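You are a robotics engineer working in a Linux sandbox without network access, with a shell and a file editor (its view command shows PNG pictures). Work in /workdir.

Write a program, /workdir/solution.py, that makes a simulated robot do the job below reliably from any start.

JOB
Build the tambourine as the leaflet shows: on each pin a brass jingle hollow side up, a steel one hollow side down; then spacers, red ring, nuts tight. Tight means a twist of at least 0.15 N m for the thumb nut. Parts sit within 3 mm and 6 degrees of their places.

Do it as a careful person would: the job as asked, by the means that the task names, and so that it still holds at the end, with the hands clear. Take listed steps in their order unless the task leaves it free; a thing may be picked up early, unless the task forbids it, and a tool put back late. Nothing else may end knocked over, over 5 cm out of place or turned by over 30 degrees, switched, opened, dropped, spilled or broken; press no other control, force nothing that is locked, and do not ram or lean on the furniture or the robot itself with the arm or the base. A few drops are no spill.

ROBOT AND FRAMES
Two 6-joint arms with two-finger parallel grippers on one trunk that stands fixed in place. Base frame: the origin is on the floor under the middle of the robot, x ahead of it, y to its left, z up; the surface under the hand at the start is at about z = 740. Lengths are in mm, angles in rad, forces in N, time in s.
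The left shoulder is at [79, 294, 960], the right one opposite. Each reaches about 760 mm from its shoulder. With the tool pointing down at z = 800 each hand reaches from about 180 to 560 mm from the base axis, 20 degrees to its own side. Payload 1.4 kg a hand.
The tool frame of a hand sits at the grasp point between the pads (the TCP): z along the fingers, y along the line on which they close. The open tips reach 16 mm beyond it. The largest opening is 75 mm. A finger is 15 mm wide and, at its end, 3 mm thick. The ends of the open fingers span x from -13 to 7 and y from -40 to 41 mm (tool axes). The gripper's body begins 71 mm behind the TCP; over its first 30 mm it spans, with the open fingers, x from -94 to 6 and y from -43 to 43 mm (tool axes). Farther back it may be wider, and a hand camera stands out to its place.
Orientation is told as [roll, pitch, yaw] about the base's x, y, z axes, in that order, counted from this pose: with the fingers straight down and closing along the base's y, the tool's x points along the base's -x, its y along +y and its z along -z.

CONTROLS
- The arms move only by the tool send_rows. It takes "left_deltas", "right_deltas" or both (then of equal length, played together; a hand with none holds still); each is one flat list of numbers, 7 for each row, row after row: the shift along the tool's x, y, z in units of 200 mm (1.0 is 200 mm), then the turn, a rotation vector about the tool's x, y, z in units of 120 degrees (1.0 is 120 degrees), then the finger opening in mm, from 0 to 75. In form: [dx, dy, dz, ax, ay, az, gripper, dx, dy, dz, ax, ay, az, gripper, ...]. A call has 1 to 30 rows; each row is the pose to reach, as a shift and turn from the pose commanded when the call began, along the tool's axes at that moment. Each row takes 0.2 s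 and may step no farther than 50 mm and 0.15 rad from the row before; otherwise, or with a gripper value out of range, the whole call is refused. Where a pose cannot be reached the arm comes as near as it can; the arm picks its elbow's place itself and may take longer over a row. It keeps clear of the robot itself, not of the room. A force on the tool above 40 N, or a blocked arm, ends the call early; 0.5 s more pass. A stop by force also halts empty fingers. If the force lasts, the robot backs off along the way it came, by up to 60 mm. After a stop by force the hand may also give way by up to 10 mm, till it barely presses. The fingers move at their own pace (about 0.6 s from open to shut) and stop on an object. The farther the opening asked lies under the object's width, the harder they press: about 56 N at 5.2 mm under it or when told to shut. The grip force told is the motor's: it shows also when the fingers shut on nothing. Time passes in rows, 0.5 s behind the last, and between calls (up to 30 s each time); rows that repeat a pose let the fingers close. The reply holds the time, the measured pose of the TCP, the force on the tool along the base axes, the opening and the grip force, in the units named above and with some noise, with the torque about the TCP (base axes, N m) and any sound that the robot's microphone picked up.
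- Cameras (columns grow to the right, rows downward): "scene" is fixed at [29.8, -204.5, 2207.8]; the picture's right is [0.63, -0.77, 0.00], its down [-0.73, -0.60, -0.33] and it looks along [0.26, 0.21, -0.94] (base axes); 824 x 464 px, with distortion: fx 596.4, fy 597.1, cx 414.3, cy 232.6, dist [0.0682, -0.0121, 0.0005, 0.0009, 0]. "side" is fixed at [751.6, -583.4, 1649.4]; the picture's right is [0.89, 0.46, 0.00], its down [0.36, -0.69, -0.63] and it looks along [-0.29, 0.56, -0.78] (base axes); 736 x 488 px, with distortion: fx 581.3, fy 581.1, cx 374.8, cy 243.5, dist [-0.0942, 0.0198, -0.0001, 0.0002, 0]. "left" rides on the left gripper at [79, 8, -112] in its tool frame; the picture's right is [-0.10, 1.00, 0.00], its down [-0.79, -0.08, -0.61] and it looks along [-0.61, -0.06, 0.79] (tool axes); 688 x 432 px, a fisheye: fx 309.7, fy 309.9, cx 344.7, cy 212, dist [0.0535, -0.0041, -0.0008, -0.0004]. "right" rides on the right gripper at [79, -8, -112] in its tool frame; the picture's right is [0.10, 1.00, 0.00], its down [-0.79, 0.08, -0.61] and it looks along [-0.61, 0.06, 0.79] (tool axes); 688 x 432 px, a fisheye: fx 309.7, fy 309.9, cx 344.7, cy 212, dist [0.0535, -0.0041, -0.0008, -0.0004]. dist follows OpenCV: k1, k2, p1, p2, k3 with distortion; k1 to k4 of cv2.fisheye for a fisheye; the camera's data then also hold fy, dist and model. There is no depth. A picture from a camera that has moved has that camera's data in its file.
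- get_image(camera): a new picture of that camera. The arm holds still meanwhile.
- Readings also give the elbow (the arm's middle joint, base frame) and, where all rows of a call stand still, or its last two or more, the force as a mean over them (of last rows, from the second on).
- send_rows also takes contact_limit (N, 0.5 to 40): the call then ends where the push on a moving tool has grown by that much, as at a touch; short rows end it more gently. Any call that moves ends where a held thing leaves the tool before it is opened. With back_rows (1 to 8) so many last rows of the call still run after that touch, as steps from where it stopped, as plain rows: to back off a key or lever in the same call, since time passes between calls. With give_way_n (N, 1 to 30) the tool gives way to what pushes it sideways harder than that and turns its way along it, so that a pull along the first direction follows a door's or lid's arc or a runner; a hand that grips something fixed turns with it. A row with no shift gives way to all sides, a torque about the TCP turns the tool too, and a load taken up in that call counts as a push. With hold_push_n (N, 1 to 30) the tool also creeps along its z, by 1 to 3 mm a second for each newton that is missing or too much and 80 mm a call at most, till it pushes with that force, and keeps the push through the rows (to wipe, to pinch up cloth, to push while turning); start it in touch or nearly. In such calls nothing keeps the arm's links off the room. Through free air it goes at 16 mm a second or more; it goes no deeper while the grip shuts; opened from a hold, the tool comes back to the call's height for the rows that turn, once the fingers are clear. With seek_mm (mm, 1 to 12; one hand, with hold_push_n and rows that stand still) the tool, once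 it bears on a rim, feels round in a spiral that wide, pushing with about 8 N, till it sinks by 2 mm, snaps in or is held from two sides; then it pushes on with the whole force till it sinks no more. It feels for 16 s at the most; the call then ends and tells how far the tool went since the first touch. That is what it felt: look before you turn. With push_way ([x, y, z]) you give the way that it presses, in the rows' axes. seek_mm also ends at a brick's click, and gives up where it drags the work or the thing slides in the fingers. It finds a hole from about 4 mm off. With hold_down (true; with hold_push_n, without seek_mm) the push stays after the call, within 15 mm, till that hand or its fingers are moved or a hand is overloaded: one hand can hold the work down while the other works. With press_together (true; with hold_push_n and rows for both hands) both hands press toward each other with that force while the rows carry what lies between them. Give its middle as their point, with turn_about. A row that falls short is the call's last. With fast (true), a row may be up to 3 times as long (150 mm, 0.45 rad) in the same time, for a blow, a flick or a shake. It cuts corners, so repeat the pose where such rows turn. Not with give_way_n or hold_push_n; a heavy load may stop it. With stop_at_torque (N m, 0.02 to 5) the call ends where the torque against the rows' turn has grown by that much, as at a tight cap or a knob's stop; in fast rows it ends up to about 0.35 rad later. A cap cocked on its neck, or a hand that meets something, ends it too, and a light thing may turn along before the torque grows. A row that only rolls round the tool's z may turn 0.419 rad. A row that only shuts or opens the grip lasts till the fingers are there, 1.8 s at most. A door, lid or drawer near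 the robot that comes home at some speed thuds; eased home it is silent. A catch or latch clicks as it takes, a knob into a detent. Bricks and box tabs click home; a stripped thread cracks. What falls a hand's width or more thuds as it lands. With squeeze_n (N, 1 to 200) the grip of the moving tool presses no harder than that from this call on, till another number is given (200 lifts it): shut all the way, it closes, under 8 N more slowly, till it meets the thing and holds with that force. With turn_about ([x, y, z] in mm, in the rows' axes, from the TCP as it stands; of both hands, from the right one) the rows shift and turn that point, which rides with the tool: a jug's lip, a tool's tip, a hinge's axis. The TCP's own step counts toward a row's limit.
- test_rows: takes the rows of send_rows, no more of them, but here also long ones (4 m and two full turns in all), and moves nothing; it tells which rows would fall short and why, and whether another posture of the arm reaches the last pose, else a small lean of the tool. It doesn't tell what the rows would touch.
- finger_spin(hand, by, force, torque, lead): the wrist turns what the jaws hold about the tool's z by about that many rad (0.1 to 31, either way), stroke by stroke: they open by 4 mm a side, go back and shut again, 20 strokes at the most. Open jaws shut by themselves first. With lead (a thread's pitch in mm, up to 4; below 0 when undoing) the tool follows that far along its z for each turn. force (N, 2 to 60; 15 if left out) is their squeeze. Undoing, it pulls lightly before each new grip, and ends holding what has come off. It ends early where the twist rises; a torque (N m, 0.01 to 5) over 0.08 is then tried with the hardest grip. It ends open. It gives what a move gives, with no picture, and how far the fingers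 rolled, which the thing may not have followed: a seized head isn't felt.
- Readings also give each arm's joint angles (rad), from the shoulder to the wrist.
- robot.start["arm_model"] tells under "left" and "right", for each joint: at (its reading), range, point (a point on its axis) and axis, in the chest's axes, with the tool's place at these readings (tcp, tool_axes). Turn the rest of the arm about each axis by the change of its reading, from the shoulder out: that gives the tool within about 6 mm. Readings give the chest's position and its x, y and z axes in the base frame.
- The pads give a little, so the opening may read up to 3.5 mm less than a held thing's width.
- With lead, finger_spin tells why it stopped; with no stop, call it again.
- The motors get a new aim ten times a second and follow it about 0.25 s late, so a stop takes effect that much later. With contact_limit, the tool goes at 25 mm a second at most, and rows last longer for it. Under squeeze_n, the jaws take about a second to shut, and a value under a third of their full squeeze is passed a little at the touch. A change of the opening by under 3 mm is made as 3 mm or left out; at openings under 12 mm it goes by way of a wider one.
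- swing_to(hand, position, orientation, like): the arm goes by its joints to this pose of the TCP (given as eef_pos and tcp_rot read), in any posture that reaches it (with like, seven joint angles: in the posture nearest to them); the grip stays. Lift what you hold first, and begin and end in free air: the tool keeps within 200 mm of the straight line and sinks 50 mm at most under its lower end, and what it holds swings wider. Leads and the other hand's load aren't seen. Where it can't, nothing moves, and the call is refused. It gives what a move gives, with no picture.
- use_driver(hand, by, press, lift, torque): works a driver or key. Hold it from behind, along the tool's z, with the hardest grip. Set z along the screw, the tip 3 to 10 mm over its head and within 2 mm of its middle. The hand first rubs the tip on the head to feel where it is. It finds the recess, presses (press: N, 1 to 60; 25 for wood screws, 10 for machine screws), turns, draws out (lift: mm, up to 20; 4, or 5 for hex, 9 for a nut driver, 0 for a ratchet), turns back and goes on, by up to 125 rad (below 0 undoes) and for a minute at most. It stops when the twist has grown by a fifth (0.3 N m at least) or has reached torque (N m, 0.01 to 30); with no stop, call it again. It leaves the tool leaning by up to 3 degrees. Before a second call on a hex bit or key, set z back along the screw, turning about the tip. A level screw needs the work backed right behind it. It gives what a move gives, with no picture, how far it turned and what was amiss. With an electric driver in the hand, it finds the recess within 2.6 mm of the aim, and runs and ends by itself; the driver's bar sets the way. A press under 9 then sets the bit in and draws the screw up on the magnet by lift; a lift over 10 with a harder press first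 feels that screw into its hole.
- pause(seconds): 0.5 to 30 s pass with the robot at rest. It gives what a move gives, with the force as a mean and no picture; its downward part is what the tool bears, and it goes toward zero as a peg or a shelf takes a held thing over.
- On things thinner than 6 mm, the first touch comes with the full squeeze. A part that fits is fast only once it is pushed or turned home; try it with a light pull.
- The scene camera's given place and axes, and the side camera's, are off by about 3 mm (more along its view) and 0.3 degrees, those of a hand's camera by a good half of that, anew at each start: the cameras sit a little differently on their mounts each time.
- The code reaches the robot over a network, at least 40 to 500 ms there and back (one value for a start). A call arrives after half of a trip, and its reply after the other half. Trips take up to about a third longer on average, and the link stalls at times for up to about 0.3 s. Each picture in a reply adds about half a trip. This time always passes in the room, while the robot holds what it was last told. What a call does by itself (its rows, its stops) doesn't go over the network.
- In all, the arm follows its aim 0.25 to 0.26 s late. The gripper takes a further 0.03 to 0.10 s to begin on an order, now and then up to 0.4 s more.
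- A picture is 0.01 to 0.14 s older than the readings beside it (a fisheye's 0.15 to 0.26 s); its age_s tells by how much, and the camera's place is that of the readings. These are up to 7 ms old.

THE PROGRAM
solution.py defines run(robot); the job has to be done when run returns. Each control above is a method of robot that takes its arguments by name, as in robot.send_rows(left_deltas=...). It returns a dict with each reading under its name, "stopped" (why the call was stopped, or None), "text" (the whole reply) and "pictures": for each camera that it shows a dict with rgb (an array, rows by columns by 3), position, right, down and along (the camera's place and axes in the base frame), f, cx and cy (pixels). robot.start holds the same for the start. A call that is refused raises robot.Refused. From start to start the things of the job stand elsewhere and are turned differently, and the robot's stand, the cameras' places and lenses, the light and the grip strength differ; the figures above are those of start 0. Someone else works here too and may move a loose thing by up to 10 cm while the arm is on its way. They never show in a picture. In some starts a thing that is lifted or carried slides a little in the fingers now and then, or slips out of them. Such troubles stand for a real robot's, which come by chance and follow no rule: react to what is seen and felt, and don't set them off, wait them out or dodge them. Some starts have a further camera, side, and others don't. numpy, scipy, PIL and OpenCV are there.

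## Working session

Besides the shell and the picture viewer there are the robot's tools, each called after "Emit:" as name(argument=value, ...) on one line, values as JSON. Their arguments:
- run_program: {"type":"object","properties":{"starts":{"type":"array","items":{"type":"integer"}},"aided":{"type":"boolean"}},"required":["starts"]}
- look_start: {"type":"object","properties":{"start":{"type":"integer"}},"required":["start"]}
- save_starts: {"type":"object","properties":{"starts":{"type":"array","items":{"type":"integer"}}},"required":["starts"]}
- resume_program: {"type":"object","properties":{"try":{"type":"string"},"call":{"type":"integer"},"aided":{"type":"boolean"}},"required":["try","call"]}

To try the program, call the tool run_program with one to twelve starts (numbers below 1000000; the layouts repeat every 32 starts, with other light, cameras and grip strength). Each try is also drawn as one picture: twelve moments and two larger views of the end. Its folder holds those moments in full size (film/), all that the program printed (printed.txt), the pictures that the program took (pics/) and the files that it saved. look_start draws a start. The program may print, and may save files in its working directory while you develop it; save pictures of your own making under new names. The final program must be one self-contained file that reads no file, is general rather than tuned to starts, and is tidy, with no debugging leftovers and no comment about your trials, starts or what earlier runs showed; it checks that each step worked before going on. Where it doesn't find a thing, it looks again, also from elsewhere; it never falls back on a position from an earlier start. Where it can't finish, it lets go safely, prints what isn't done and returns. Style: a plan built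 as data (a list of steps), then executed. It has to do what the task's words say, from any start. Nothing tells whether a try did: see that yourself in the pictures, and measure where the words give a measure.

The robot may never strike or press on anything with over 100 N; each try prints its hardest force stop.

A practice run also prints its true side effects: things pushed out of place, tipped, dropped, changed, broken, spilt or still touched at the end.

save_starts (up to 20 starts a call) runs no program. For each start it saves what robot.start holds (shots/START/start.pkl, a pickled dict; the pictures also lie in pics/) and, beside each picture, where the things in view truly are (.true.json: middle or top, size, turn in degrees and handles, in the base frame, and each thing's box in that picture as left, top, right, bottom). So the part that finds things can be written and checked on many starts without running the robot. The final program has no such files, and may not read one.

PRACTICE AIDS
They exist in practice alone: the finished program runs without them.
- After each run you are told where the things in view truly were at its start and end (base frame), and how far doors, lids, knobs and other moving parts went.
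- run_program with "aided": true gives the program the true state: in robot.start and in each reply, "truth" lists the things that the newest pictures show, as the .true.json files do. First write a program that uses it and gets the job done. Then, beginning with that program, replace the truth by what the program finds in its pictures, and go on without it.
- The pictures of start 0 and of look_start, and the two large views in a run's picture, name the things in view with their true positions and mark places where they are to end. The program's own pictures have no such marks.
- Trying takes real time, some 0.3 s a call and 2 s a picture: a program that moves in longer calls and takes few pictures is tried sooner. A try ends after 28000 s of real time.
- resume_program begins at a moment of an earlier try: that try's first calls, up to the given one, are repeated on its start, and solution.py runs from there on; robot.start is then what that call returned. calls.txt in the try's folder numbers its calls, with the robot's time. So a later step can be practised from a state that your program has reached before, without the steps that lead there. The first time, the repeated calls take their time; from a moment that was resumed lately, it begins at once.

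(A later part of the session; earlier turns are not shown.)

```bash
cd /workdir && cat src/40_arm.py
```

```text
# -------------------------------------------------------------------------------------------- arms

SHOULDER, WRIST, FINE = np.array([0, 1, 0, 0, 0, 0]), np.array([0, 0, 0, 0, 1, 1]), [1, 4, 5]


class Arm:
    """One arm. Poses are true ones: the joints' readings are put right by what the camera has shown."""

    FRICTION = np.array([0.009, 0.022, 0.013, 0.012, 0.013, 0.011])
    FLEX = np.array([0, 1.2, 2, 12, 10, 0]) / 1000
    RUN_UP = np.array([0.020, 0.050, 0.040, 0.040, 0.030, 0.030])

    def __init__(self, robot, side):
        start = robot.start
        self.robot, self.side = robot, side
        self.chain = Chain(start["arm_model"][side], np.array(start["chest position"]))
        self.shoulder = self.chain.points[0]
        self.zero, self.flex = -self.FLEX * self.chain.load(self.chain.rest), self.FLEX
        self.take(start)
        self.aim, self.grip, self.adrift = self.q.copy(), 75.0, True
        view, (p, R) = View(start["pictures"][side]), self.chain.pose(self.q)
        self.told_mount = self.mount = R.T @ (view.p - p), R.T @ view.R
        self.lags, self.sightings, self.held = [], [], None
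        self.lens = view
        view.p, view.R = self.mount
        for body in gripper_bodies(45):
            view.cover(view.free, body, 5)

    def take(self, reply):
        """Note a reply's readings. The tool's place is read more finely than the joints, and refines them."""
        q = np.array(reply[self.side + "_joint angles"])[Chain.USED]
        p, _, rates = self.chain.jacobian(q)
        rates = rates[:3]
        self.q = q + rates.T @ np.linalg.solve(rates @ rates.T + 1e3 * np.eye(3), reply[self.side + "_eef_pos"] - p)
        self.opening = reply[self.side + "_opening"]
        self.force = np.array(reply[self.side + "_force"])
        CLOCK[0] = reply["clock"]  # DEV
        return reply

    def true(self, q):
        """The joints' true angles at these readings: their zeros are off, and they bend under the arm's weight."""
        return q + self.zero + self.flex * self.chain.load(q)

    def pose(self, q=None):
        return self.chain.pose(self.true(self.q if q is None else q))

    def rates(self, q, local=np.zeros(3)):
        """How far a point of the tool moves for each radian of each joint."""
        return self.chain.jacobian(self.true(q), local)[2][:3]

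    def point(self, local, q=None):
        p, R = self.pose(q)
        return p + R @ local

    def joints_for(self, p, R, near=None, margin=0.03):
        """Readings at which the tool truly has this pose, or None if it is out of reach."""
        if near is None:
            facing = bearing(p - self.shoulder) - bearing(self.chain.points[3] - self.shoulder)
            near = np.array([self.chain.rest[0] + wrap(facing) * self.chain.axes[0, 2], 0.6, 1.7, 1.0, 1.57, 0])
        true, miss = self.chain.solve(p, R, self.true(near), -0.1)
        q = 2 * true - self.true(true)
        q += true - self.true(q)
        inside = (q > self.chain.range[:, 0] + margin).all() and (q < self.chain.range[:, 1] - margin).all()
        return q if miss < 0.5 and inside else None

    def lag(self, q, way):
        """How far each joint stays behind its aim after turning this way; with no way, its sag."""
        sides = []
        for sign in (1, -1):
            total, weight = 0.03 * sign * self.FRICTION, np.full(6, 0.03)
            for age, (where, ways, lag) in enumerate(self.lags[::-1]):
                share = (ways == sign) * 0.95 ** age * (np.exp(-norm(where[1:5] - q[1:5]) / 0.12) + 0.02)
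                total, weight = total + share * lag, weight + share
            sides.append(total / weight)
        return np.where(way > 0, sides[0], np.where(way < 0, sides[1], (sides[0] + sides[1]) / 2))

    def play(self, aims, grip=None, **options):
        """Send joint aims as rows. Steps too long for one row are split."""
        self.grip = self.grip if grip is None else float(np.clip(grip, 0, 75))
        low, high = self.chain.range.T
        rows, last = [], self.aim
        for aim in np.clip(aims, low + 0.003, high - 0.003):
            (p0, R0), (p1, R1) = self.chain.pose(last), self.chain.pose(aim)
            parts = int(max(norm(p1 - p0) / 46, norm(turn_of(R0.T @ R1)) / 0.143)) + 1
            rows += [last + (aim - last) * k / parts for k in range(1, parts + 1)]
            last = aim
        while rows:
            count = len(rows) if len(rows) <= 30 else min(30, len(rows) - 16)
            (p0, R0), deltas = self.chain.pose(self.aim), []
            for aim in rows[:count]:
                p, R = self.chain.pose(aim)
                deltas += [*(R0.T @ (p - p0) / 200), *(turn_of(R0.T @ R) / np.radians(120)), self.grip]
            reply = self.take(self.robot.send_rows(**{self.side + "_deltas": [float(d) for d in deltas]}, **options))
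            self.aim, rows = aim, rows[count:]
            if reply["stopped"] or "out of reach" in reply["text"] or "hold_push_n" in options:
                self.aim, self.adrift = self.q.copy(), True
                say("ADRIFT", self.side, reply["stopped"], repr(reply["text"][-300:]))  # DEV
                if reply["stopped"] and not {"contact_limit", "stop_at_torque"} & set(options):
                    raise Trouble(f"the {self.side} hand stopped: {reply['stopped']}")
                break
        return reply

    def anchor(self):
        """In free air, make the commanded pose known again after a call that left it unknown."""
        if self.adrift:
            self.aim = self.q.copy()
            p, R = self.chain.pose(self.aim)
            self.take(self.robot.swing_to(
                hand=self.side, position=p.tolist(), like=np.insert(self.aim, 2, 0).tolist(),
                orientation=Rotation.from_matrix(R @ FINGERS_DOWN).as_euler("xyz").tolist()))
            self.adrift = False

    def follow(self, path, grip=None, settle=4, **options):
        """Run along joint waypoints, leading each joint by its friction; then ease the leads off."""
        path = np.array([self.q, *path])
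        steps, goal = np.diff(path, axis=0), path[-1]
        forth, back, sag = (self.lag(goal, np.full(6, way)) for way in (1, -1, 0))
        way, aims = np.zeros(6), []
        for index, step in enumerate(steps):
            ahead = path[min(index + 3, len(steps))] - path[index]
            way = np.where((np.abs(ahead) > 0.002) & (ahead * step > 0), np.sign(step), way)
            aims.append(path[index + 1] + np.where(way > 0, forth, np.where(way < 0, back, sag)))
        self.way, self.lead = way, aims[-1]
        return self.play(aims + ([aims[-1]] * settle + [goal + sag] if settle else []), grip, **options)

    def line(self, p, R, step, start=None):
        """Joint waypoints along the straight line to a pose."""
        q = self.q if start is None else start
        p0, R0 = self.pose(q)
        swing = turn_of(R0.T @ R)
        count = int(max(norm(p - p0) / step, norm(swing) / 0.12)) + 1
        path = []
        for k in range(1, count + 1):
            q = self.joints_for(p0 + (p - p0) * k / count, R0 @ turn(swing * k / count), q, 0)
            if q is None:
                raise Trouble(f"the {self.side} hand cannot reach {np.round(p)}")
            path.append(q)
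        return path

    def upward(self, q, by, step=35.0):
        """Joint waypoints straight up; where the arm is at its stretch, the shoulder alone lifts the hand."""
        count, path = int(by / step) + 1, []
        for _ in range(count):
            p, R = self.pose(q)
            straight = self.joints_for(p + by / count * UP, R, q)
            if straight is None or norm(straight - q) > 0.4:
                straight = q + SHOULDER * by / count / self.rates(q)[2, 1]
            q = straight
            path.append(q)
        return path

    def move(self, p, R, step=35.0, **options):
        """Go straight to a pose."""
        return self.follow(self.line(p, R, step), **options)

    def rise(self, by, step=35.0, **options):
        return self.follow(self.upward(self.q, by, step), **{"settle": 0, **options})

    def route(self, goal):
        """Joint waypoints that rise clear of the parts, cross over and come down on the goal."""
        if self.adrift:
            if self.pose()[0][2] < CROSSING - 30:
                self.rise(CROSSING - 20 - self.pose()[0][2])
            self.anchor()
        (p0, R0), (p1, R1) = self.pose(), self.pose(goal)
        if gap(p0, p1) < 30 and norm(turn_of(R0.T @ R1)) < 0.3 and p0[2] > p1[2] - 10:
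            return [self.q + (goal - self.q) * k / 2 for k in (1, 2)]
        up = self.upward(self.q, CROSSING - p0[2], 40) if p0[2] < CROSSING - 10 else [self.q]
        down = self.upward(goal, CROSSING - p1[2], 30)[::-1] if p1[2] < CROSSING - 10 else []
        start, end = up[-1], (down + [goal])[0]
        count = int(max(norm(p1 - p0) / 40, np.abs(end - start).max() / 0.125)) + 1
        return up + [start + (end - start) * k / count for k in range(1, count)] + down + [goal]

    def reach(self, p, R):
        goal = self.joints_for(p, R)
        if goal is None:
            raise Trouble(f"the {self.side} hand cannot reach {np.round(p)}")
        return goal

    def travel(self, p, R, **options):
        """Go to a pose over the top of everything."""
        return self.follow(self.route(self.reach(p, R)), **options)

    def approach(self, p, R, drop=25.0, learn=True, **options):
        """Come down on a pose slowly, every joint after a run-up of its own, so that its lag is known."""
        goal = self.reach(p, R)
        rates = self.rates(goal)
        back = self.upward(goal, drop)[-1] - goal
        signs = np.where(np.abs(back) > self.RUN_UP / 2, np.sign(back), 0)
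        ways = [np.where(signs, signs, way) for way in itertools.product((1, -1), repeat=6)]
        back = min((way * np.maximum(np.abs(back), self.RUN_UP) for way in ways),
                   key=lambda back: norm(rates @ back - drop * UP))
        reply = self.follow(self.route(goal + back) + [goal + back * k / 7 for k in range(7, -1, -1)], **options)
        if learn and not self.adrift:
            self.lags = self.lags[-40:] + [(goal, self.way, self.lead - self.q)]
        say("  approach", self.side, (self.q - goal) * 1000, self.pose()[0] - p)  # DEV
        return reply

    def swing_onto(self, local, target):
        """Joint angles that bring a point of the tool to the target by the shoulder and the last two joints."""
        q = self.q.copy()
        for _ in range(4):
            q[FINE] += np.linalg.solve(self.rates(q, local)[:, FINE], target - self.point(local, q))
        return q

    def shift(self, change, rows=1, hold=4, relax=True):
        """Turn some joints by so much and leave the others at rest in the middle of their friction."""
        rest = self.q + self.lag(self.q, 0 * change)
        rest = np.clip(self.aim, rest - 0.4 * self.FRICTION, rest + 0.4 * self.FRICTION)
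        led = np.where(change, self.q + self.lag(self.q, np.sign(change)), rest)
        aims = [led + change * k / rows for k in range(1, rows + 1)] + [led + change] * hold
        return self.play(aims + [np.where(change, self.q + change + self.lag(self.q, 0 * change), rest)] * relax)

    def line_up(self, local, target):
        """Turn the wrist till the shoulder's arc leads a point of the tool through the target."""
        for _ in range(4):
            change = (self.swing_onto(local, target) - self.q) * WRIST
            change *= np.abs(change) * norm(self.rates(self.q, local), axis=0) > 0.22
            if not change.any():
                break
            before = self.q  # DEV
            self.shift(change)
            say("      nudge", change[4:] * 1000, (self.q - before) * 1000)  # DEV

    def dip(self, local, height, relax=False):
        """Bring a point of the tool to this height by the shoulder alone; what stops it is pressed lightly."""
        by = height - self.point(local)[2]
        return self.shift(SHOULDER * by / self.rates(self.q, local)[2, 1], int(abs(by) / 6) + 1, 2, relax)

    def set_grip(self, opening, rows=5, **options):
        return self.play([self.aim] * rows, opening, **options)

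    def look(self):
        """A picture from the hand, with the camera's true place and the gripper blanked out."""
        reply = self.robot.get_image(camera=self.side)
        view = View(reply["pictures"][self.side])
        view.truth, view.told = reply.get("truth"), (view.p, view.R)  # DEV
        view.q = self.q
        view.tool = p, R = self.pose()
        view.p, view.R = p + R @ self.mount[0], R @ self.mount[1]
        for body in gripper_bodies(self.opening):
            view.cover(view.free, body @ R.T + p, 5)
        return view

    def would_see(self, points, p, R):
        """Which of the points the camera shows past the gripper with the tool at this pose."""
        return sample(self.lens.free, self.lens.pixels((points - p) @ R)[None])[0] > 0.5

    def crowding(self, q, opening, obstacles):
        """How deep (mm) the hand would come into the room's bounds or into upright cylinders (x, y, radius, top)."""
        p, R, joints, _ = self.chain.frames(self.true(q))
        half, wide = opening / 2, max(opening / 2 + 25, 45)
        side = [(7, half, 17), (-5, half + 3, 17), (7, half + 7, 0), (-20, half + 7, 0), (7, half + 14, -25),
                (-41, half + 14, -25), (8, wide, -63), (-94, wide, -63), (93, 22, -103)]
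        body = np.vstack([side, np.multiply(side, [1, -1, 1])]) @ R.T + p
        x, y, z = np.vstack([body, joints[3] + [45, 45, 0], joints[4] + [35, 35, 0], joints[4] - [35, 0, 0]]).T
        depth = [TABLE + 5 - z[[8, 17]], (200 - x) * (z > 800) * (np.abs(y) < 430),
                 0.2 * (y - 600), 0.2 * (x - 725 - 0.5 * (z - TABLE))]
        for ox, oy, radius, top in obstacles:
            depth.append(np.minimum(radius + 7 - np.hypot(x - ox, y - oy), top + 5 - z))
        return sum(max(0.0, part.max()) for part in depth)

    def calibrate(self, landmarks):
        """Fit the joints' zeros and bending and the camera's mount to the sightings of flat-lying rings.

        landmarks maps a name to (Pose, spread of its place in mm); the refined poses are returned.
        """
        names = [name for name in landmarks if any(name == sighting[0] for sighting in self.sightings)]
        slack = np.diag([0.0015, 0.0015, 0.004, 0.8, 0.8, 0.4]) ** 2
        whiten = [np.linalg.cholesky(np.linalg.inv(np.linalg.inv(pose.weight + 1e-4 * np.eye(6)) + slack)).T
                  for _, _, pose in self.sightings]
        loads = [self.chain.load(view.q) for _, view, _ in self.sightings]
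        spread = np.r_[[0.03] * 6, 0.35 * self.FLEX, [1.2] * 3, [0.003] * 3,
                       np.ravel([[landmarks[name][1]] * 2 + [0.1] for name in names])]

        def unpack(x):
            v = x * spread
            flex = self.FLEX + v[6:12]
            mount = self.told_mount[0] + v[12:15], turn(v[15:18]) @ self.told_mount[1]
            places = {n: Pose(landmarks[n][0].t + [*m[:2], 0], turn(m[2] * UP) @ landmarks[n][0].R)
                      for n, m in zip(names, v[18:].reshape(-1, 3))}
            return v[:6] - 0.5 * flex * np.mean(loads, axis=0), flex, mount, places

        def misses(x):
            zero, flex, mount, places = unpack(x)
            out = [x]
            for (name, view, pose), white, load in zip(self.sightings, whiten, loads):
                p, R = self.chain.pose(view.q + zero + flex * load)
                into = view.R @ (R @ mount[1]).T
                t = view.p + into @ (places[name].t - p - R @ mount[0])
                out.append(white @ np.r_[turn_of(into @ places[name].R @ pose.R.T), t - pose.t])
            return np.concatenate(out)

        solution = least_squares(misses, np.zeros(len(spread)), loss="soft_l1", f_scale=2, max_nfev=15)
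        self.zero, self.flex, self.mount, places = unpack(solution.x)
        self.residual = solution.fun[len(spread):].reshape(-1, 6)  # DEV
        return places
```

```bash
cd /workdir && cat src/50_bench.py src/60_job.py; cat dev/xc.py dev/x5.py; cat build.sh
```

```text
# ------------------------------------------------------------------ knowing where everything lies

MIDDLE = np.array([500.0, 50.0, TABLE])
SURE = {"pin ring": 0.45, "red ring": 0.4, "brass jingle": 0.4, "steel jingle": 0.55, "spacer": 0.55, "nut": 0.62}
ROUGH = [0.06, 0.06, 0.06, 20, 20, 20]
FLAT = [0.003, 0.003, 0.03, 5, 5, 0.7]


def level(pose):
    """The pose of a ring laid flat on the table."""
    return Pose(at_height(pose.t, TABLE), turn(pose.yaw * UP))


def turned_like(pose, yaw, period):
    """The pose turned about its axis by whole periods to come nearest to this yaw."""
    pose.R = pose.R @ turn((yaw + wrap(pose.yaw - yaw, period) - pose.yaw) * UP)
    return pose


class Bench:
    """The two arms and what their cameras and the fixed ones know of the work top."""

    def __init__(self, robot):
        self.robot = robot
        self.left, self.right = Arm(robot, "left"), Arm(robot, "right")
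        self.cameras = [name for name in ("scene", "side") if name in robot.start["pictures"]]
        self.loose = {kind: [] for kind in LOOKS}
        self.views, self.landmarks = [], {}
        self.ring, self.capped = None, False
        self.fitted = [[] for _ in range(9)]

    def park(self, arm):
        side = np.sign(arm.shoulder[1])
        place = np.array([210, 420 * side, 960])
        if norm(arm.pose()[0] - place) > 40:
            arm.travel(place, attitude(0.5 * side, 0), settle=0)

    def note(self, view, centre=MIDDLE, reach=750.0, kinds=LOOKS):
        """Add the loose things that a picture shows to those known."""
        for kind in kinds:
            for place, _ in spot(view, kind, centre, reach, SURE[kind]):
                built_in = self.ring and "ring" not in kind and abs(gap(place, self.ring.t) - BOLT_CIRCLE) < 18
                if not built_in:
                    self.forget(kind, place)
                    self.loose[kind].append(place)
        self.views = self.views[-7:] + [view]

    def forget(self, kind, place):
        apart = 150 if "ring" in kind else 30
        self.loose[kind] = [known for known in self.loose[kind] if gap(known, place) > apart]

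    def overview(self):
        """Look over the whole top with the fixed cameras, the arms out of their way."""
        for arm in (self.left, self.right):
            self.park(arm)
        self.loose, self.views = {kind: [] for kind in LOOKS}, []
        for camera in self.cameras[::-1]:
            reply = self.robot.get_image(camera=camera)
            view = View(reply["pictures"][camera])
            for arm in (self.left, self.right):
                p, R, joints, _ = arm.chain.frames(arm.q)
                hand = p - 90 * R[:, 2]
                for a, b, size in ((*joints[1:3], 45), (*joints[2:4], 45), (joints[3], hand, 70),
                                   (hand, p, 55), (hand, p + R @ arm.mount[0], 30)):
                    corners = size * np.array(list(itertools.product((1, -1), repeat=3)))
                    view.cover(view.free, np.vstack([a + corners, b + corners]), 1)
            self.note(view)
        say("overview", {k: np.round(v)[:, :2].tolist() for k, v in self.loose.items() if v})  # DEV

    def look_down(self, arm, place, height=930.0):
        """A picture of a place from high up, from as near as the hand can come."""
        way = place - arm.shoulder
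        for radius in np.arange(min(norm(way[:2]) + 10, 560), 150, -30):
            for lean in (0, 0.2, 0.4):
                p, R = at_height(arm.shoulder + radius * ray(bearing(way)), height), attitude(bearing(way), lean)
                q = arm.joints_for(p, R, margin=0.08)
                if q is not None and arm.crowding(q, 75, []) < 3:
                    arm.travel(p, R)
                    return arm.look()
        raise Trouble(f"the {arm.side} hand cannot look at {np.round(place)}")

    def sweep(self, arm, enough):
        """Search the arm's side of the top with its own camera till enough is found."""
        side = np.sign(arm.shoulder[1])
        for x, y in ((300, 300), (330, 80), (310, 520), (520, 450), (560, 250), (500, 50)):
            if enough():
                return
            place = np.array([x, y * side, TABLE])
            self.note(self.look_down(arm, place), place, 260.0)

    def find(self, arm, kind):
        """The nearest loose thing of a kind; if none is known it is looked for."""
        if not self.loose[kind]:
            self.overview()
            self.sweep(arm, lambda: self.loose[kind])
        if not self.loose[kind]:
            raise Trouble(f"no loose {kind} is to be seen")
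        return min(self.loose[kind], key=lambda place: gap(place, arm.shoulder))

    def obstacles(self, around, skip=None):
        """Upright cylinders (x, y, radius, top) for what stands near a place, but for the thing at `skip`."""
        found = []
        for kind, places in self.loose.items():
            for place in places:
                if kind in PARTS:
                    found.append((*place[:2], PARTS[kind].radius, TABLE + PARTS[kind].stored + PARTS[kind].half))
                elif skip is None or gap(place, skip) > 30:
                    found += [(*point[:2], 12, TABLE + RING_HEIGHT)
                              for point in place + BOLT_CIRCLE * ray(np.arange(24) * np.pi / 12)]
        if self.ring and (skip is None or gap(self.ring.t, skip) > 30):
            found += [(*self.ring.post(index, 0)[:2], 5, TABLE + (STUD_TOP if index in STUDS else PIN_TOP))
                      for index in range(9)]
        return [one for one in found if gap(one, around) < 200 and (skip is None or gap(one, skip) > 12)]

    def room(self, ignore=()):
        """Grid points of the top and the width of bare mat round each; the discs in `ignore` count as bare."""
        bare = 0
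        for view in self.views:
            mat, free, points = plan_view(view, view.colours["mat"], np.array([400, 200]), TABLE + 4, 400, 4.0)
            steep = norm(points - view.p, axis=2) < 1.8 * (view.p[2] - TABLE)
            bare = bare | ((mat * free > 0.4) & steep)
        bare = cv2.medianBlur(bare.astype(np.uint8), 3)
        for x, y, radius, _ in self.obstacles(np.array([350, 150])) + self.obstacles(np.array([350, 400])):
            bare[np.hypot(points[..., 0] - x, points[..., 1] - y) < radius] = 0
        for place, radius in ignore:
            bare[norm(points[..., :2] - place[:2], axis=2) < radius] = 1
        return points, 4 * cv2.distanceTransform(bare, cv2.DIST_L2, 5)

    def ring_model(self):
        """Outline, colour test and marks by which the tambourine shows at this stage."""
        bare = 23.0 if any(self.fitted[index] for index in PINS) else 14.0
        posts = [index for index in (STUDS if self.capped else range(9)) if "nut" not in self.fitted[index]]
        hidden = [(BOLT_CIRCLE * ray(index * POST_STEP) + (PARTS[kind].seat + PARTS[kind].half) * UP,
                   PARTS[kind].radius + 3) for index in range(9) for kind in self.fitted[index]]
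        if self.capped:
            top = RED_SEAT + RING_HEIGHT
            return (ring_outline(RED_SEAT, top, [disc for disc in hidden if disc[0][2] > top]), red_edge,
                    lambda view, pose: post_marks(view, pose, posts) + hole_marks(view, pose, PINS, top))
        return ring_outline(hidden=hidden), black_edge, lambda view, pose: post_marks(view, pose, posts, bare)

    def see_ring(self, view):
        """The tambourine's pose in a hand's picture, if it is about where it was."""
        outline, test, marks = self.ring_model()
        pose = fit(view, outline, test, self.ring, FLAT, (9, 5, 3, 2, 2), extra=marks)
        found = len(marks(view, pose))
        say("    ring", round(pose.share, 2), pose.count, found, pose.t - self.ring.t, turn_of(pose.R @ self.ring.R.T) * 57.3)  # DEV
        if pose.share < 0.55 or pose.count < 20 or found < 1:
            return None
        self.ring = level(pose)
        return pose

    def sight(self, view, kind, near, spread):
        """A ring's pose in a hand's picture, wherever it lies near a place, and how sure its turn is."""
        built = kind == "pin ring"
        outline, test, marks = self.ring_model() if built else (ring_outline(0.0), red_edge, hole_marks)
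        for place, _ in spot(view, "red ring" if built and self.capped else kind, near, 140.0, 0.12)[:2]:
            pose = fit(view, ring_outline() if built and not self.capped else outline, test, Pose(place), spread,
                       (22, 14, 8, 4, 3))
            if built:
                pose, sure = turn_to_posts(view, pose, STUDS if self.capped else range(9),
                                           23.0 if any(self.fitted) else 14.0)
                pose, sure = turned_like(pose, self.ring.yaw if self.ring else 0, 3 * POST_STEP), sure / 14
            else:
                pose, sure = turn_to_holes(view, pose)
                sure /= 1.25
            pose = fit(view, outline, test, pose, spread, (3, 2, 2), extra=marks)
            say("  sight", kind, round(pose.share, 2), pose.count, round(sure, 1), pose.t, turn_of(pose.R)[:2] * 57.3, round(np.degrees(pose.yaw), 1))  # DEV
            if pose.share > 0.55 and pose.count > 45:
                return pose, sure
        return None, 0.0

    def viewpoints(self, arm, centre):
        """Varied poses from which the hand's camera sees much of a ring."""
        rim = centre + BOLT_CIRCLE * ray(np.arange(18) * np.pi / 9)
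        facing, poses = bearing(centre - arm.shoulder), []
        for turned, lean, height in ((0, 0, 880), (1.1, 0, 825), (-1.1, 0, 825), (0, 0.55, 830), (0.6, 0.3, 860),
                                     (-0.6, 0.3, 860), (0, 0, 820)):
            options = []
            for back, more in itertools.product(range(-60, 300, 30), (0, 0.2, 0.4)):
                R = attitude(facing + turned, lean + more)
                p = at_height(centre - back * ray(facing) + 30 * ray(facing + turned), height)
                q = arm.joints_for(p, R, margin=0.12)
                if q is not None and arm.crowding(q, 75, []) < 3:
                    options.append((arm.would_see(rim, p, R).sum() - gap(p, centre) / 40 - 5 * more, back, more, p, R))
            if options and max(options)[0] > 4:
                poses.append(max(options)[3:])
        return poses

    def study(self, arm, kind, count, spread):
        """Look at a ring from several sides, which gives both its pose and the arm's true geometry."""
        place = self.ring.t if kind == "pin ring" and self.ring else self.find(arm, kind)
        name, pose, votes = len(self.landmarks), None, []
        for p, R in self.viewpoints(arm, place):
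            arm.approach(p, R, grip=75)
            view = arm.look()
            seen, sure = self.sight(view, kind, place, ROUGH)
            if seen is None or sure < 0.6:
                continue
            if pose and len(votes) > 1 and gap(seen.t, pose.t) > 12:
                self.ring = None if kind == "pin ring" and not any(self.fitted) else self.ring
                raise Trouble(f"the {kind} was moved")
            self.landmarks.setdefault(name, (Pose(place if gap(place, seen.t) < 35 else level(seen).t, level(seen).R), spread))
            votes.append((seen.yaw, sure))
            arm.sightings.append((name, view, turned_like(seen, self.landmarks[name][0].yaw, POST_STEP)))
            pose = arm.calibrate(self.landmarks)[name]
            if len(votes) == count:
                break
        if len(votes) < 2:
            self.loose[kind] = []
            raise Trouble(f"the {kind} is not where it was seen")
        pose = max((Pose(pose.t, pose.R @ turn(k * POST_STEP * UP)) for k in (0, 1, -1)), key=lambda trial: sum(
            sure for yaw, sure in votes if abs(wrap(yaw - trial.yaw, 3 * POST_STEP)) < POST_STEP / 2))
        say("studied", arm.side, kind, pose.t, np.degrees(pose.yaw), arm.zero * 1000, np.sqrt((arm.residual ** 2).mean(0)))  # DEV
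        return pose


# ------------------------------------------------------------------------------------ the handwork

PAD = np.array([1.0, 0.0, 12.0])  # the point between the fingertips at which parts are held
LEANS = np.arange(0, 0.99, 0.06)
HOME = np.array([315.0, 30.0, TABLE])  # where both hands reach every post of the ring


def tip_drop(R):
    """How far the lowest corner of the fingertips lies below the point at which parts are held."""
    return max(-R[2] @ (np.array([x, 0, 17]) - PAD) for x in (-5, 7))


class Job(Bench):
    """The steps of building the tambourine."""

    def __init__(self, robot):
        super().__init__(robot)
        self.depth_error = {kind: 0.0 for kind in PARTS}

    def arm_for(self, kind):
        return self.right if "jingle" in kind else self.left

    def pad_place(self, origin, R):
        """Where the hand holds a part whose origin is there, its fingertips clear of the table."""
        return at_height(origin, max(origin[2] + 1, TABLE + 3.5 + tip_drop(R)))

    def grasp_attitude(self, arm, origin, lean, opening):
        """The best attitude with this lean for taking or putting down a part, or None."""
        facing, around, options = bearing(origin - arm.shoulder), self.obstacles(origin, origin), []
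        for turned in np.arange(-1.8, 1.81, 0.2):
            R = attitude(facing + turned, lean)
            q = arm.joints_for(self.pad_place(origin, R) - R @ PAD, R, margin=0.12)
            if q is not None:
                options.append((arm.crowding(q, opening, around) + abs(turned), turned, R))
        return min(options)[2] if options and min(options)[0] < 14 else None

    def post_attitude(self, arm, kind, index, lean, refused=()):
        """The best attitude with this lean for putting a part on a post, or None."""
        part = PARTS[kind]
        origin = self.ring.post(index, part.tip - part.mouth)
        rim = self.ring.t + BOLT_CIRCLE * ray(np.arange(36) * np.pi / 18) + RING_HEIGHT * UP
        worth = np.exp(-norm(rim - origin, axis=1) / 120)
        facing, around, options = bearing(origin - arm.shoulder), self.obstacles(origin, origin), []
        for turned in np.arange(-1.8, 1.81, 0.15):
            R = attitude(facing + turned, lean)
            p = origin - R @ PAD
            q = arm.joints_for(p - 8 * UP, R, margin=0.2)
            if q is not None:
                roll = norm(np.linalg.pinv(arm.rates(q, PAD)[:, FINE])[2, :2])
                cost = (arm.crowding(q, 2 * part.radius + 10, around) + 60 * roll
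                        - 0.5 * worth @ arm.would_see(rim, p + 20 * UP, R))
                options += [(cost, turned, R)] if roll < 0.05 else []
        return min(options)[2] if options and min(options)[0] < 8 else None

    def see_part(self, view, kind, prior, spread, reaches):
        return fit(view, part_outline(kind), EDGES[kind], prior, spread, reaches)

    def fetch(self, kind, place, suits=lambda lean: True):
        """Pick up the part that lies near a place, with the least lean that suits what is to be done with it."""
        arm, part = self.arm_for(kind), PARTS[kind]
        opening, origin = min(2 * part.radius + 24, 70), at_height(place, TABLE + part.stored)
        for _ in range(4):
            R = next((R for R in (self.grasp_attitude(arm, origin, lean, opening) for lean in LEANS if suits(lean))
                      if R is not None), None)
            if R is None:
                raise Trouble(f"the {kind} at {np.round(place)} is out of reach")
            arm.follow(arm.route(arm.upward(arm.reach(self.pad_place(origin, R) - R @ PAD, R), 35)[-1]), grip=75)
            view = arm.look()
            self.forget(kind, place)
            self.note(view, origin, 130.0, [kind])
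            near = [known for known in self.loose[kind] if gap(known, origin) < 130]
            if not near:
                raise Trouble(f"the {kind} is not where it was seen")
            place = min(near, key=lambda known: gap(known, origin))
            seen = self.see_part(view, kind, Pose(at_height(place, origin[2])), [0.01, 0.01, 0.01, 4, 4, 1.0],
                                 (8, 5, 3, 2, 2))
            t = truth_of(view, kind, origin)  # DEV
            say("  fetch", kind, np.round(place[:2]), "lean", round(np.arccos(-R[2, 2]), 2), round(seen.share, 2), seen.count, seen.t - at_height(place, origin[2]), t and seen.t - t["centre"])  # DEV
            moved, origin = gap(place, origin), seen.t if seen.share > 0.4 else at_height(place, origin[2])
            if moved < 20:
                break
        pad = self.pad_place(origin, R)
        for _ in range(3):
            arm.approach(pad - R @ PAD, R, grip=opening)
            if np.abs(arm.point(PAD) - pad).max() < 2.2:
                break
        p, R = arm.pose()
        arm.set_grip(0, squeeze_n=40)
        say("  closed", arm.opening, R.T @ (origin - p))  # DEV
        if abs(arm.opening - 2 * part.radius + 1) > 3:
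            arm.set_grip(opening)
            arm.rise(30, 10)
            raise Trouble(f"the fingers missed the {kind}")
        arm.held = kind, Pose(R.T @ (origin - p) * [1, 0, 1], R.T)
        self.forget(kind, place)
        arm.rise(16, 6)

    def let_go(self, arm, by=12.0):
        """Open the fingers a little and draw the hand away upward."""
        arm.shift(np.zeros(6), hold=0)
        arm.set_grip(arm.opening + by, 4)
        arm.held = None
        arm.rise(30, 10)

    def free_place(self, near, keep_off=()):
        """A bare place for a small part, close to a place, where the left hand reaches straight down."""
        points, room = self.room()
        cost = norm(points[..., :2] - near[:2], axis=2) + 20 * np.clip(50 - room, 0, None)
        cost += 20 * np.clip(norm(points[..., :2] - self.left.shoulder[:2], axis=2) - 430, 0, None)
        cost += 20 * np.clip(300 - points[..., 0], 0, None) + 20 * np.clip(points[..., 1] - 520, 0, None)
        for centre in keep_off:
            cost += 20 * np.clip(165 - norm(points[..., :2] - centre[:2], axis=2), 0, None)
        return at_height(points[np.unravel_index(cost.argmin(), cost.shape)], TABLE)

    def put_down(self, arm, place):
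        """Stand the small part that the hand holds on the mat."""
        kind, held = arm.held
        origin = at_height(place, TABLE + PARTS[kind].fallen)
        lean = np.arccos(np.clip(-held.R[2, 2], -1, 1))
        R = self.grasp_attitude(arm, origin, lean, 2 * PARTS[kind].radius + 12)
        if R is None:
            raise Trouble(f"the {kind} cannot be put down at {np.round(place)}")
        arm.approach(origin + 5 * UP - R @ held.t, R)
        arm.dip(held.t, origin[2] - 2)
        self.loose[kind].append(at_height(arm.point(held.t), TABLE))
        self.let_go(arm)

    def see_held(self, arm, view, wide=False):
        """Bring the held part's pose in the hand up to date from a picture."""
        kind, held = arm.held
        p, R = view.tool
        prior = Pose(p + R @ held.t, R @ held.R)
        seen = self.see_part(view, kind, prior, [0.05, 0.05, 0.01, 2, 2, 1.5], (8, 5, 3, 2, 2) if wide else (4, 2, 2))
        say("    held", round(seen.share, 2), seen.count, R.T @ (seen.t - p), turn_of(seen.R)[:2] * 57.3)  # DEV
        if seen.share < 0.4:
            raise Trouble(f"the {kind} does not show between the fingers")
        arm.held = kind, Pose(R.T @ (seen.t - p), R.T @ seen.R)
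        part = PARTS[kind]
        view.cover(view.free, seen.place(np.vstack([
            (part.radius + 1) * ray(np.arange(12) * np.pi / 6) + z * UP for z in (-part.half - 1, part.half + 2)])), 2)
        return seen

    def measure(self, arm, index, wide=False):
        """From one picture: the held part's mouth (tool frame), the post's tip, and the line of sight."""
        view = arm.look()
        kind, seen = arm.held[0], self.see_held(arm, view, wide)
        ring = self.see_ring(view)
        if ring is None:
            raise Trouble("the tambourine is not where it was")
        mouth = seen.place(PARTS[kind].mouth * UP)
        sight = (mouth - view.p) / norm(mouth - view.p)
        a, b = truth_of(view, kind, mouth), truth_of(view, "pin ring", mouth)  # DEV
        if a and b and gap(a["centre"], mouth) < 9:  # DEV
            e = (seen.t - ring.post(index, 0)) - (np.array(a["centre"]) - at_height(b["centre"], 740) - (self.ring.post(index, 0) - self.ring.t))  # DEV
            h = ray(bearing(sight))  # DEV
            say("    TRUTH", kind, np.array([e @ h, e @ np.cross(UP, h), e[2]]), round(np.degrees(np.arccos(-sight[2]))))  # DEV
        p, R = view.tool
        return R.T @ (mouth + self.depth_error[kind] * sight - p), ring.post(index, PARTS[kind].tip), sight

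    def thread(self, arm, index):
        """Bring the held part's hole over the tip of a post and down onto it."""
        kind, held = arm.held
        part = PARTS[kind]
        R = self.post_attitude(arm, kind, index, np.arccos(np.clip(-held.R[2, 2], -1, 1)))
        if R is None:
            raise Trouble(f"post {index} is out of reach")
        mouth, tip = held.place(part.mouth * UP), self.ring.post(index, part.tip)
        for _ in range(4):
            touch = arm.reach(tip - R @ mouth, R)
            arm.approach(*arm.pose(touch + SHOULDER * 22 / arm.rates(touch, mouth)[2, 1]), drop=15)
            mouth, tip, sight = self.measure(arm, index, True)
            axis = R @ arm.held[1].R[:, 2]
            say("   hover", (arm.swing_onto(mouth, tip) - arm.q)[FINE] * 1000, arm.point(mouth) - tip)  # DEV
            if axis[2] < np.cos(0.07):
                R = turn(np.cross(axis, UP)) @ R
            elif (np.abs(arm.swing_onto(mouth, tip) - arm.q)[4:] < [0.04, 0.18]).all():
                break
        ahead = ray(bearing(sight))
        aside = np.cross(UP, ahead)
        for forth, across in ((0, 0), (0, 0), (0, 0), (1.3, 0), (-1.3, 0), (0, 1.1), (0, -1.1), (2.5, 0), (-2.5, 0)):
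            arm.line_up(mouth, tip + forth * ahead + across * aside)
            for push in (8, 12):
                arm.dip(mouth, tip[2] - push)
                e = arm.point(mouth) - tip  # DEV
                say("   dip", push, np.array([e @ ahead, e @ aside, e[2]]), arm.force)  # DEV
                if arm.point(mouth)[2] < tip[2] - 4.5:
                    return mouth
            if kind == "nut":
                return mouth
            mouth, tip, sight = self.measure(arm, index)
            error = (tip[2] - arm.point(mouth)[2]) / sight[2]
            e = arm.point(mouth) + error * sight - tip  # DEV
            say("   contact", round(error, 1), np.array([e @ ahead, e @ aside]))  # DEV
            if abs(error) < 5:
                mouth = mouth + error * arm.pose()[1].T @ sight
                self.depth_error[kind] += 0.6 * error
            arm.dip(mouth, tip[2] + 12, relax=True)
        raise Trouble(f"the {kind} does not go onto post {index}")

    def is_seated(self, arm, kind, index):
        """Whether a picture from the hand shows the part in its place on the post."""
        arm.rise(10, settle=3)
        view = arm.look()
        seat = Pose(self.ring.post(index, PARTS[kind].seat))
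        seen = self.see_part(view, kind, seat, [0.05, 0.05, 0.01, 3, 3, 1.5], (8, 5, 3, 2, 2))
        t = truth_of(view, kind, seat.t)  # DEV
        say("  seated", kind, index, round(seen.share, 2), seen.count, seen.t - seat.t, turn_of(seen.R)[:2] * 57.3, t and (t["centre"], t["tilt"], t["foot_top_z"]))  # DEV
        return seen.share > 0.4 and norm(seen.t - seat.t) < 6

    def slip_on(self, kind, index):
        """Put a jingle or a spacer on a post."""
        arm = self.arm_for(kind)
        if not arm.held:
            self.fetch(kind, self.find(arm, kind), lambda lean: self.post_attitude(arm, kind, index, lean) is not None)
        self.thread(arm, index)
        if kind == "spacer":
            p, R = arm.pose()
            arm.move(p - 12 * UP, R, 4, settle=1)
        self.let_go(arm)
        if not self.is_seated(arm, kind, index):
            raise Trouble(f"the {kind} is not on post {index}")
        self.fitted[index].append(kind)

    def ring_grips(self, arm, pose, angles, skip):
        """Ways of holding a ring by its wall, as (cost, ring's pose in the hand), the easiest first."""
        around, options = self.obstacles(pose.t, skip), []
        for angle, side in itertools.product(angles, (1, -1)):
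            for lean in LEANS[::2]:
                R = attitude(pose.yaw + angle + side * np.pi / 2, lean)
                p = pose.place(BOLT_CIRCLE * ray(angle) + (2 + tip_drop(R)) * UP) - R @ PAD
                q = arm.joints_for(p, R, margin=0.12)
                if q is not None:
                    cost = arm.crowding(q, 46, around) + 8 * lean + 0.5 * abs(q[5])
                    options.append((cost, Pose(R.T @ (pose.t - p), R.T @ pose.R)))
                    break
        return sorted(options, key=lambda option: option[0])

    def hand_for(self, held, pose):
        """The tool's pose at which what it holds has this pose."""
        R = pose.R @ held.R.T
        return pose.t - R @ held.t, R

    def lift_ring(self, kind, pose, grip):
        """Take a ring by its wall and lift it."""
        arm = self.left
        outline, test, marks = self.ring_model() if kind == "pin ring" else (ring_outline(0.0), red_edge, hole_marks)
        p, R = self.hand_for(grip, pose)
        arm.follow(arm.route(arm.upward(arm.reach(p, R), 45)[-1]), grip=75)
        seen = fit(arm.look(), outline, test, pose, [0.005, 0.005, 0.03, 6, 6, 2], (12, 6, 3, 2, 2), extra=marks)
        say("  lift", kind, round(seen.share, 2), seen.count, seen.t - pose.t)  # DEV
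        if seen.share < 0.55 or seen.count < 30:
            raise Trouble(f"the {kind} is not where it was")
        pose = Pose(seen.t, level(seen).R)
        p, R = self.hand_for(grip, pose)
        for _ in range(3):
            arm.approach(p + UP, R, grip=48)
            if np.abs(arm.pose()[0] - p - UP).max() < 2:
                break
        p, R = arm.pose()
        arm.set_grip(0, squeeze_n=200)
        say("  closed", arm.opening)  # DEV
        if abs(arm.opening - RING_OUT + RING_IN + 1) > 3:
            self.let_go(arm, 30)
            raise Trouble(f"the fingers missed the {kind}")
        arm.held = kind, Pose(R.T @ (pose.t - p), R.T @ pose.R)
        self.forget(kind, pose.t)
        arm.rise(18, 6)

    def learn_ring(self):
        self.overview()
        self.ring = self.study(self.left, "pin ring", 4, 6.0)
        self.loose["pin ring"] = []

    def bring_ring_home(self):
        """Move the pin ring to a bare place where both hands reach all its posts, clearing small parts off it."""
        arm = self.left
        self.note(self.look_down(arm, HOME + [0, 90, 0]), HOME, 300.0, ["spacer", "nut"])
        small = [(kind, place) for kind in ("spacer", "nut") for place in self.loose[kind]]
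        points, room = self.room([(self.ring.t, 125)] + [(place, 30) for _, place in small])
        cost = norm((points - HOME)[..., :2] * [1.0, 0.8], axis=2) + 10 * np.clip(122 - room, 0, None)
        cost += 10 * np.clip(HOME[0] - 5 - points[..., 0], 0, None)
        for _, place in small:
            cost += 35 * (norm(points[..., :2] - place[:2], axis=2) < 135)
        home = at_height(points[np.unravel_index(cost.argmin(), cost.shape)], TABLE)
        say("home", home, cost.min())  # DEV
        for kind, place in small:
            if gap(place, home) < 135:
                self.fetch(kind, place)
                self.put_down(arm, self.free_place(place, [home, self.ring.t]))
        for _, grip in self.ring_grips(arm, self.ring, (np.arange(9) + 0.5) * POST_STEP, self.ring.t):
            options = []
            for twist in np.arange(-3, 3.1, 0.3):
                goal = Pose(home, turn(twist * UP) @ self.ring.R)
                q = arm.joints_for(*self.hand_for(grip, goal), margin=0.2)
                if q is not None:
                    options.append((arm.crowding(q, 40, []) + abs(twist), twist, goal))
            if options and min(options)[0] < 8:
                break
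        else:
            raise Trouble("the pin ring is out of reach")
        goal = min(options)[2]
        self.lift_ring("pin ring", self.ring, grip)
        grip = arm.held[1]
        p, R = self.hand_for(grip, goal)
        arm.approach(p + 6 * UP, R, learn=False)
        arm.dip(np.zeros(3), p[2] - 3)
        self.ring = level(Pose(arm.point(grip.t), arm.pose()[1] @ grip.R))
        self.let_go(arm, 22)

    def learn_arm(self, side):
        arm, other = (self.left, self.right) if side == "left" else (self.right, self.left)
        self.park(other)
        self.ring = self.study(arm, "pin ring", 7, 4.0 if side == "left" else 1.5)

import pickle,traceback
LOG=open('log.txt','w'); CLOCK=[0]
def say(*a): print(f'{CLOCK[0]:.0f}',*a,file=LOG,flush=True)
np.set_printoptions(precision=1,suppress=True,linewidth=200)
def truth_of(v,name,near):
    c=[t for t in (v.truth or []) if t['name']==name]
    return min(c,key=lambda t:gap(t['centre'],near)) if c else None
def attempt(f,*a,n=3):
    for k in range(n):
        say('STEP',f.__name__,a,k)
        try: return f(*a) or True
        except Trouble as e: say('TROUBLE',e)
def run(robot):
    J=Job(robot)
    attempt(J.learn_ring); attempt(J.bring_ring_home); attempt(J.learn_arm,'left'); attempt(J.learn_arm,'right')
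    pins=sorted(PINS,key=lambda i:gap(J.ring.post(i,0),J.right.shoulder))
    for kind in('brass jingle','steel jingle'):
        for i in pins:
            if not attempt(J.slip_on,kind,i,n=2): return
    J.park(J.right)
    for i in STUDS:
        if not attempt(J.slip_on,'spacer',i,n=2): return
    J.overview()
#!/bin/sh
cd /workdir; cat src/*.py "$@" > solution.py; python -m py_compile solution.py
```

```bash
cd /workdir && cat runs/015_start1/log.txt | cut -c1-170 | tail -70; ls runs/015_start1 runs/015_start1/pics | head -40
```

```text
0 STEP learn_ring () 0
6 overview {'pin ring': [[561.0, -19.0]], 'red ring': [[518.0, 276.0]], 'brass jingle': [[492.0, -276.0], [497.0, -201.0], [487.0, -355.0], [415.0, -272.0], [419.0, -196.
17   approach left [-1.2 17.2 -2.7  6.1 -2.6  0.1] [-1.7  1.3 -8.3]
17   sight pin ring 0.9 204 3.6 [556.5 -14.  736.7] [1.9 1.6] -42.0
23   approach left [ 0.6 -9.6  1.5 -2.1 -2.   2. ] [ 0.9 -1.3  4.4]
23   sight pin ring 0.91 191 2.7 [564.3 -23.8 738.6] [0.2 0.1] -41.7
30   approach left [ 1.7 -1.7  7.6 -7.5  3.2  3.7] [-0.6  0.2 -1. ]
30   sight pin ring 0.96 154 2.7 [562.6 -25.1 740.6] [-0.6  0.1] -41.8
37   approach left [ 1.2 -0.1 -3.3  5.6  1.3 -2.6] [-0.4 -0.2  0.6]
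37   sight pin ring 0.86 179 3.5 [564.2 -19.9 738.9] [0.  0.2] -40.6
37 studied left pin ring [565.4 -22.6 740. ] -40.88374805416561 [ -8.4  -8.8  -4.3 -26.6 -19.1  22.4] [0.5 0.7 1.  0.4 0.8 1.2]
37 STEP bring_ring_home () 0
40 home [312. -68. 740.] 113.45737696354627
44   fetch spacer [291. -84.] lean 0.0 0.85 68 [-0.3  1.   0.5] [ 7.1 -2.2  0.5]
48   approach left [-0.3 -4.4  6.6 -7.6  1.8  2.9] [ 0.5 -0.3  0.2]
50   closed 15.0 [ 1.6 -0.3 13.2]
57   approach left [-0.8  3.6 -3.6  4.4 -3.3 -0.5] [-0.4 -0.  -0.5]
67   lift pin ring 0.89 177 [-0.6 -1.4 -4. ]
71   approach left [-0.2 -1.6  6.9 -1.9  0.1 -1.8] [-1.   0.7 -0.9]
73   closed 21.4
80   approach left [ -1.5   0.    3.9  21.1  12.1 -13.5] [-2.9  6.9 -0.2]
86 STEP learn_arm ('left',) 0
92   approach left [-0.  -1.2  6.7 -6.8 -2.1 -1.6] [-0.3 -0.1 -1.2]
92   sight pin ring 0.95 205 1.8 [308.5 -55.3 744.9] [-0.9  0.8] -93.4
98   approach left [-0.3  3.3  2.7 -1.6  0.5  0.5] [-0.5  0.8 -1.8]
98   sight pin ring 0.91 191 2.3 [304.4 -57.5 741.1] [-0.4 -0.1] -92.9
106   approach left [ 1.1 -3.3  9.1 -7.3  0.9 -3.2] [-0.3 -0.1 -0.7]
106   sight pin ring 0.92 127 2.0 [308.7 -62.  744. ] [-0.3 -0.2] -92.7
112   approach left [-0.7  7.  -3.9  9.1  1.5  2.1] [-0.5  1.5 -2.5]
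112   sight pin ring 0.91 165 2.6 [309.1 -63.  742. ] [-0.4 -0.3] -92.2
117   approach left [ 1.5  0.1  2.5 -4.9  4.3  1.1] [ 0.3 -0.3 -0.6]
117   sight pin ring 0.95 158 1.5 [311.  -61.6 740.7] [-0.3 -0.1] -92.5
123   approach left [ 0.6  2.2 -1.7 -0.3  2.9 -1.2] [ 0.5 -0.2 -0.4]
123   sight pin ring 0.88 163 2.6 [309.7 -61.1 741.2] [-0.1  0.4] -92.8
128   approach left [ 0.6 -2.6  4.8 -4.9 -0.7 -0.7] [-0.3 -0.1 -0.1]
128   sight pin ring 0.91 178 2.0 [309.3 -62.  740.8] [-0.3 -0.1] -92.6
128 studied left pin ring [309.6 -61.8 740. ] -92.59846369737915 [ -1.7  22.  -16.9 -28.8 -16.7  30. ] [1.4 1.3 1.1 1.  0.8 3.1]
128 STEP learn_arm ('right',) 0
140   approach right [ 2.  -0.3  5.4 -1.5  1.3 -1.9] [-1.2 -0.6 -1. ]
140   sight pin ring 0.86 162 2.1 [306.6 -60.4 742.2] [-0.9 -1. ] -91.8
145   approach right [ 1.5  7.6  0.5 -2.4  1.   1.1] [-0.7 -0.2 -2.7]
145   sight pin ring 0.96 133 1.4 [309.2 -57.9 740.3] [0.2 0.4] -92.8
153   approach right [-0.2  2.6 -6.1  6.   1.2 -1.5] [0.6 0.  0.5]
153   sight pin ring 0.81 175 1.3 [308.1 -62.7 738.4] [-0.5  0.1] -92.7
160   approach right [-0.1  5.8 -1.   3.4 -0.2  0.2] [-0.8 -0.7 -1.9]
160   sight pin ring 0.94 167 3.2 [310.5 -60.4 740.2] [0.3 0.7] -94.3
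165   approach right [-0.2  2.  -2.7  2.   1.   1.1] [0.3 0.1 0. ]
165   sight pin ring 0.95 181 2.4 [310.5 -60.8 739.8] [-0.1  0.3] -93.0
171   approach right [-1.6 -2.1  0.2 -0.4 -1.2  1.2] [ 0.4 -0.1  0.7]
171   sight pin ring 0.92 133 3.0 [311.7 -61.8 739.8] [-0.2 -0.3] -93.2
176   approach right [-1.2 -2.3 -0.5  1.5 -2.3 -0.8] [0.1 0.1 0.8]
176   sight pin ring 0.94 183 2.6 [310.4 -59.4 740.5] [-0.  0.] -93.2
176 studied right pin ring [310.8 -60.5 740. ] -93.18582946948798 [-24.5 -14.2   4.6 -22.5  -9.4   0.9] [0.7 0.6 1.1 0.6 0.5 1.1]
176 STEP slip_on ('brass jingle', 8) 0
180   fetch brass jingle [ 411. -357.] lean 0.0 0.99 117 [ 1.4  0.3 -1.9] [-2.1 -4.4 -0.8]
184   approach right [-1.6 -4.3  2.7 -3.2 -1.9 -1.2] [ 0.5 -0.4  0.9]
186   closed 45.2 [ 1.6  0.3 13.9]
195   approach right [ 1.1  1.8  0.2 -0.2  0.7  3. ] [-0.4 -0.1 -0.5]
195     held 0.99 78 [ 1.9  0.5 14.3] [-1.3 -6.4]
195     ring 0.93 136 6 [0.3 0.1 0.6] [ 0.2 -0.   0.2]
195     TRUTH brass jingle [0.4 0.9 1.9] 35
195    hover [87.2  3.7 -8.7] [ 8.8 11.5 21.3]
197       nudge [ 3.7 -8.7] [ -1.1  -0.6  -0.2   0.2   3.1 -10. ]
199    dip 8 [-2.1  1.4 -5.3] [1.  0.3 0.5]
205   seated brass jingle 8 0.94 111 [-0.6 -0.9  2.5] [ 0.3 -0.5] ([245.0, -121.0, 755.0], 0, [752.0, 757.0])
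205 STEP slip_on ('brass jingle', 7) 0
205 TROUBLE the brass jingle at [ 414. -281.  740.] is out of reach
205 STEP slip_on ('brass jingle', 7) 1
205 TROUBLE the brass jingle at [ 414. -281.  740.] is out of reach
runs/015_start1:
calls.txt
film
film.png
log.txt
pics
printed.txt
solution.py

runs/015_start1/pics:
000_left.json
000_left.png
000_right.json
000_right.png
000_scene.json
000_scene.png
000_side.json
000_side.png
006_side.json
006_side.png
007_scene.json
007_scene.png
011_left.json
011_left.png
014_left.json
014_left.png
017_left.json
017_left.png
020_left.json
020_left.png
022_left.json
022_left.png
025_left.json
025_left.png
038_left.json
038_left.png
052_left.json
052_left.png
055_left.json
055_left.png
```

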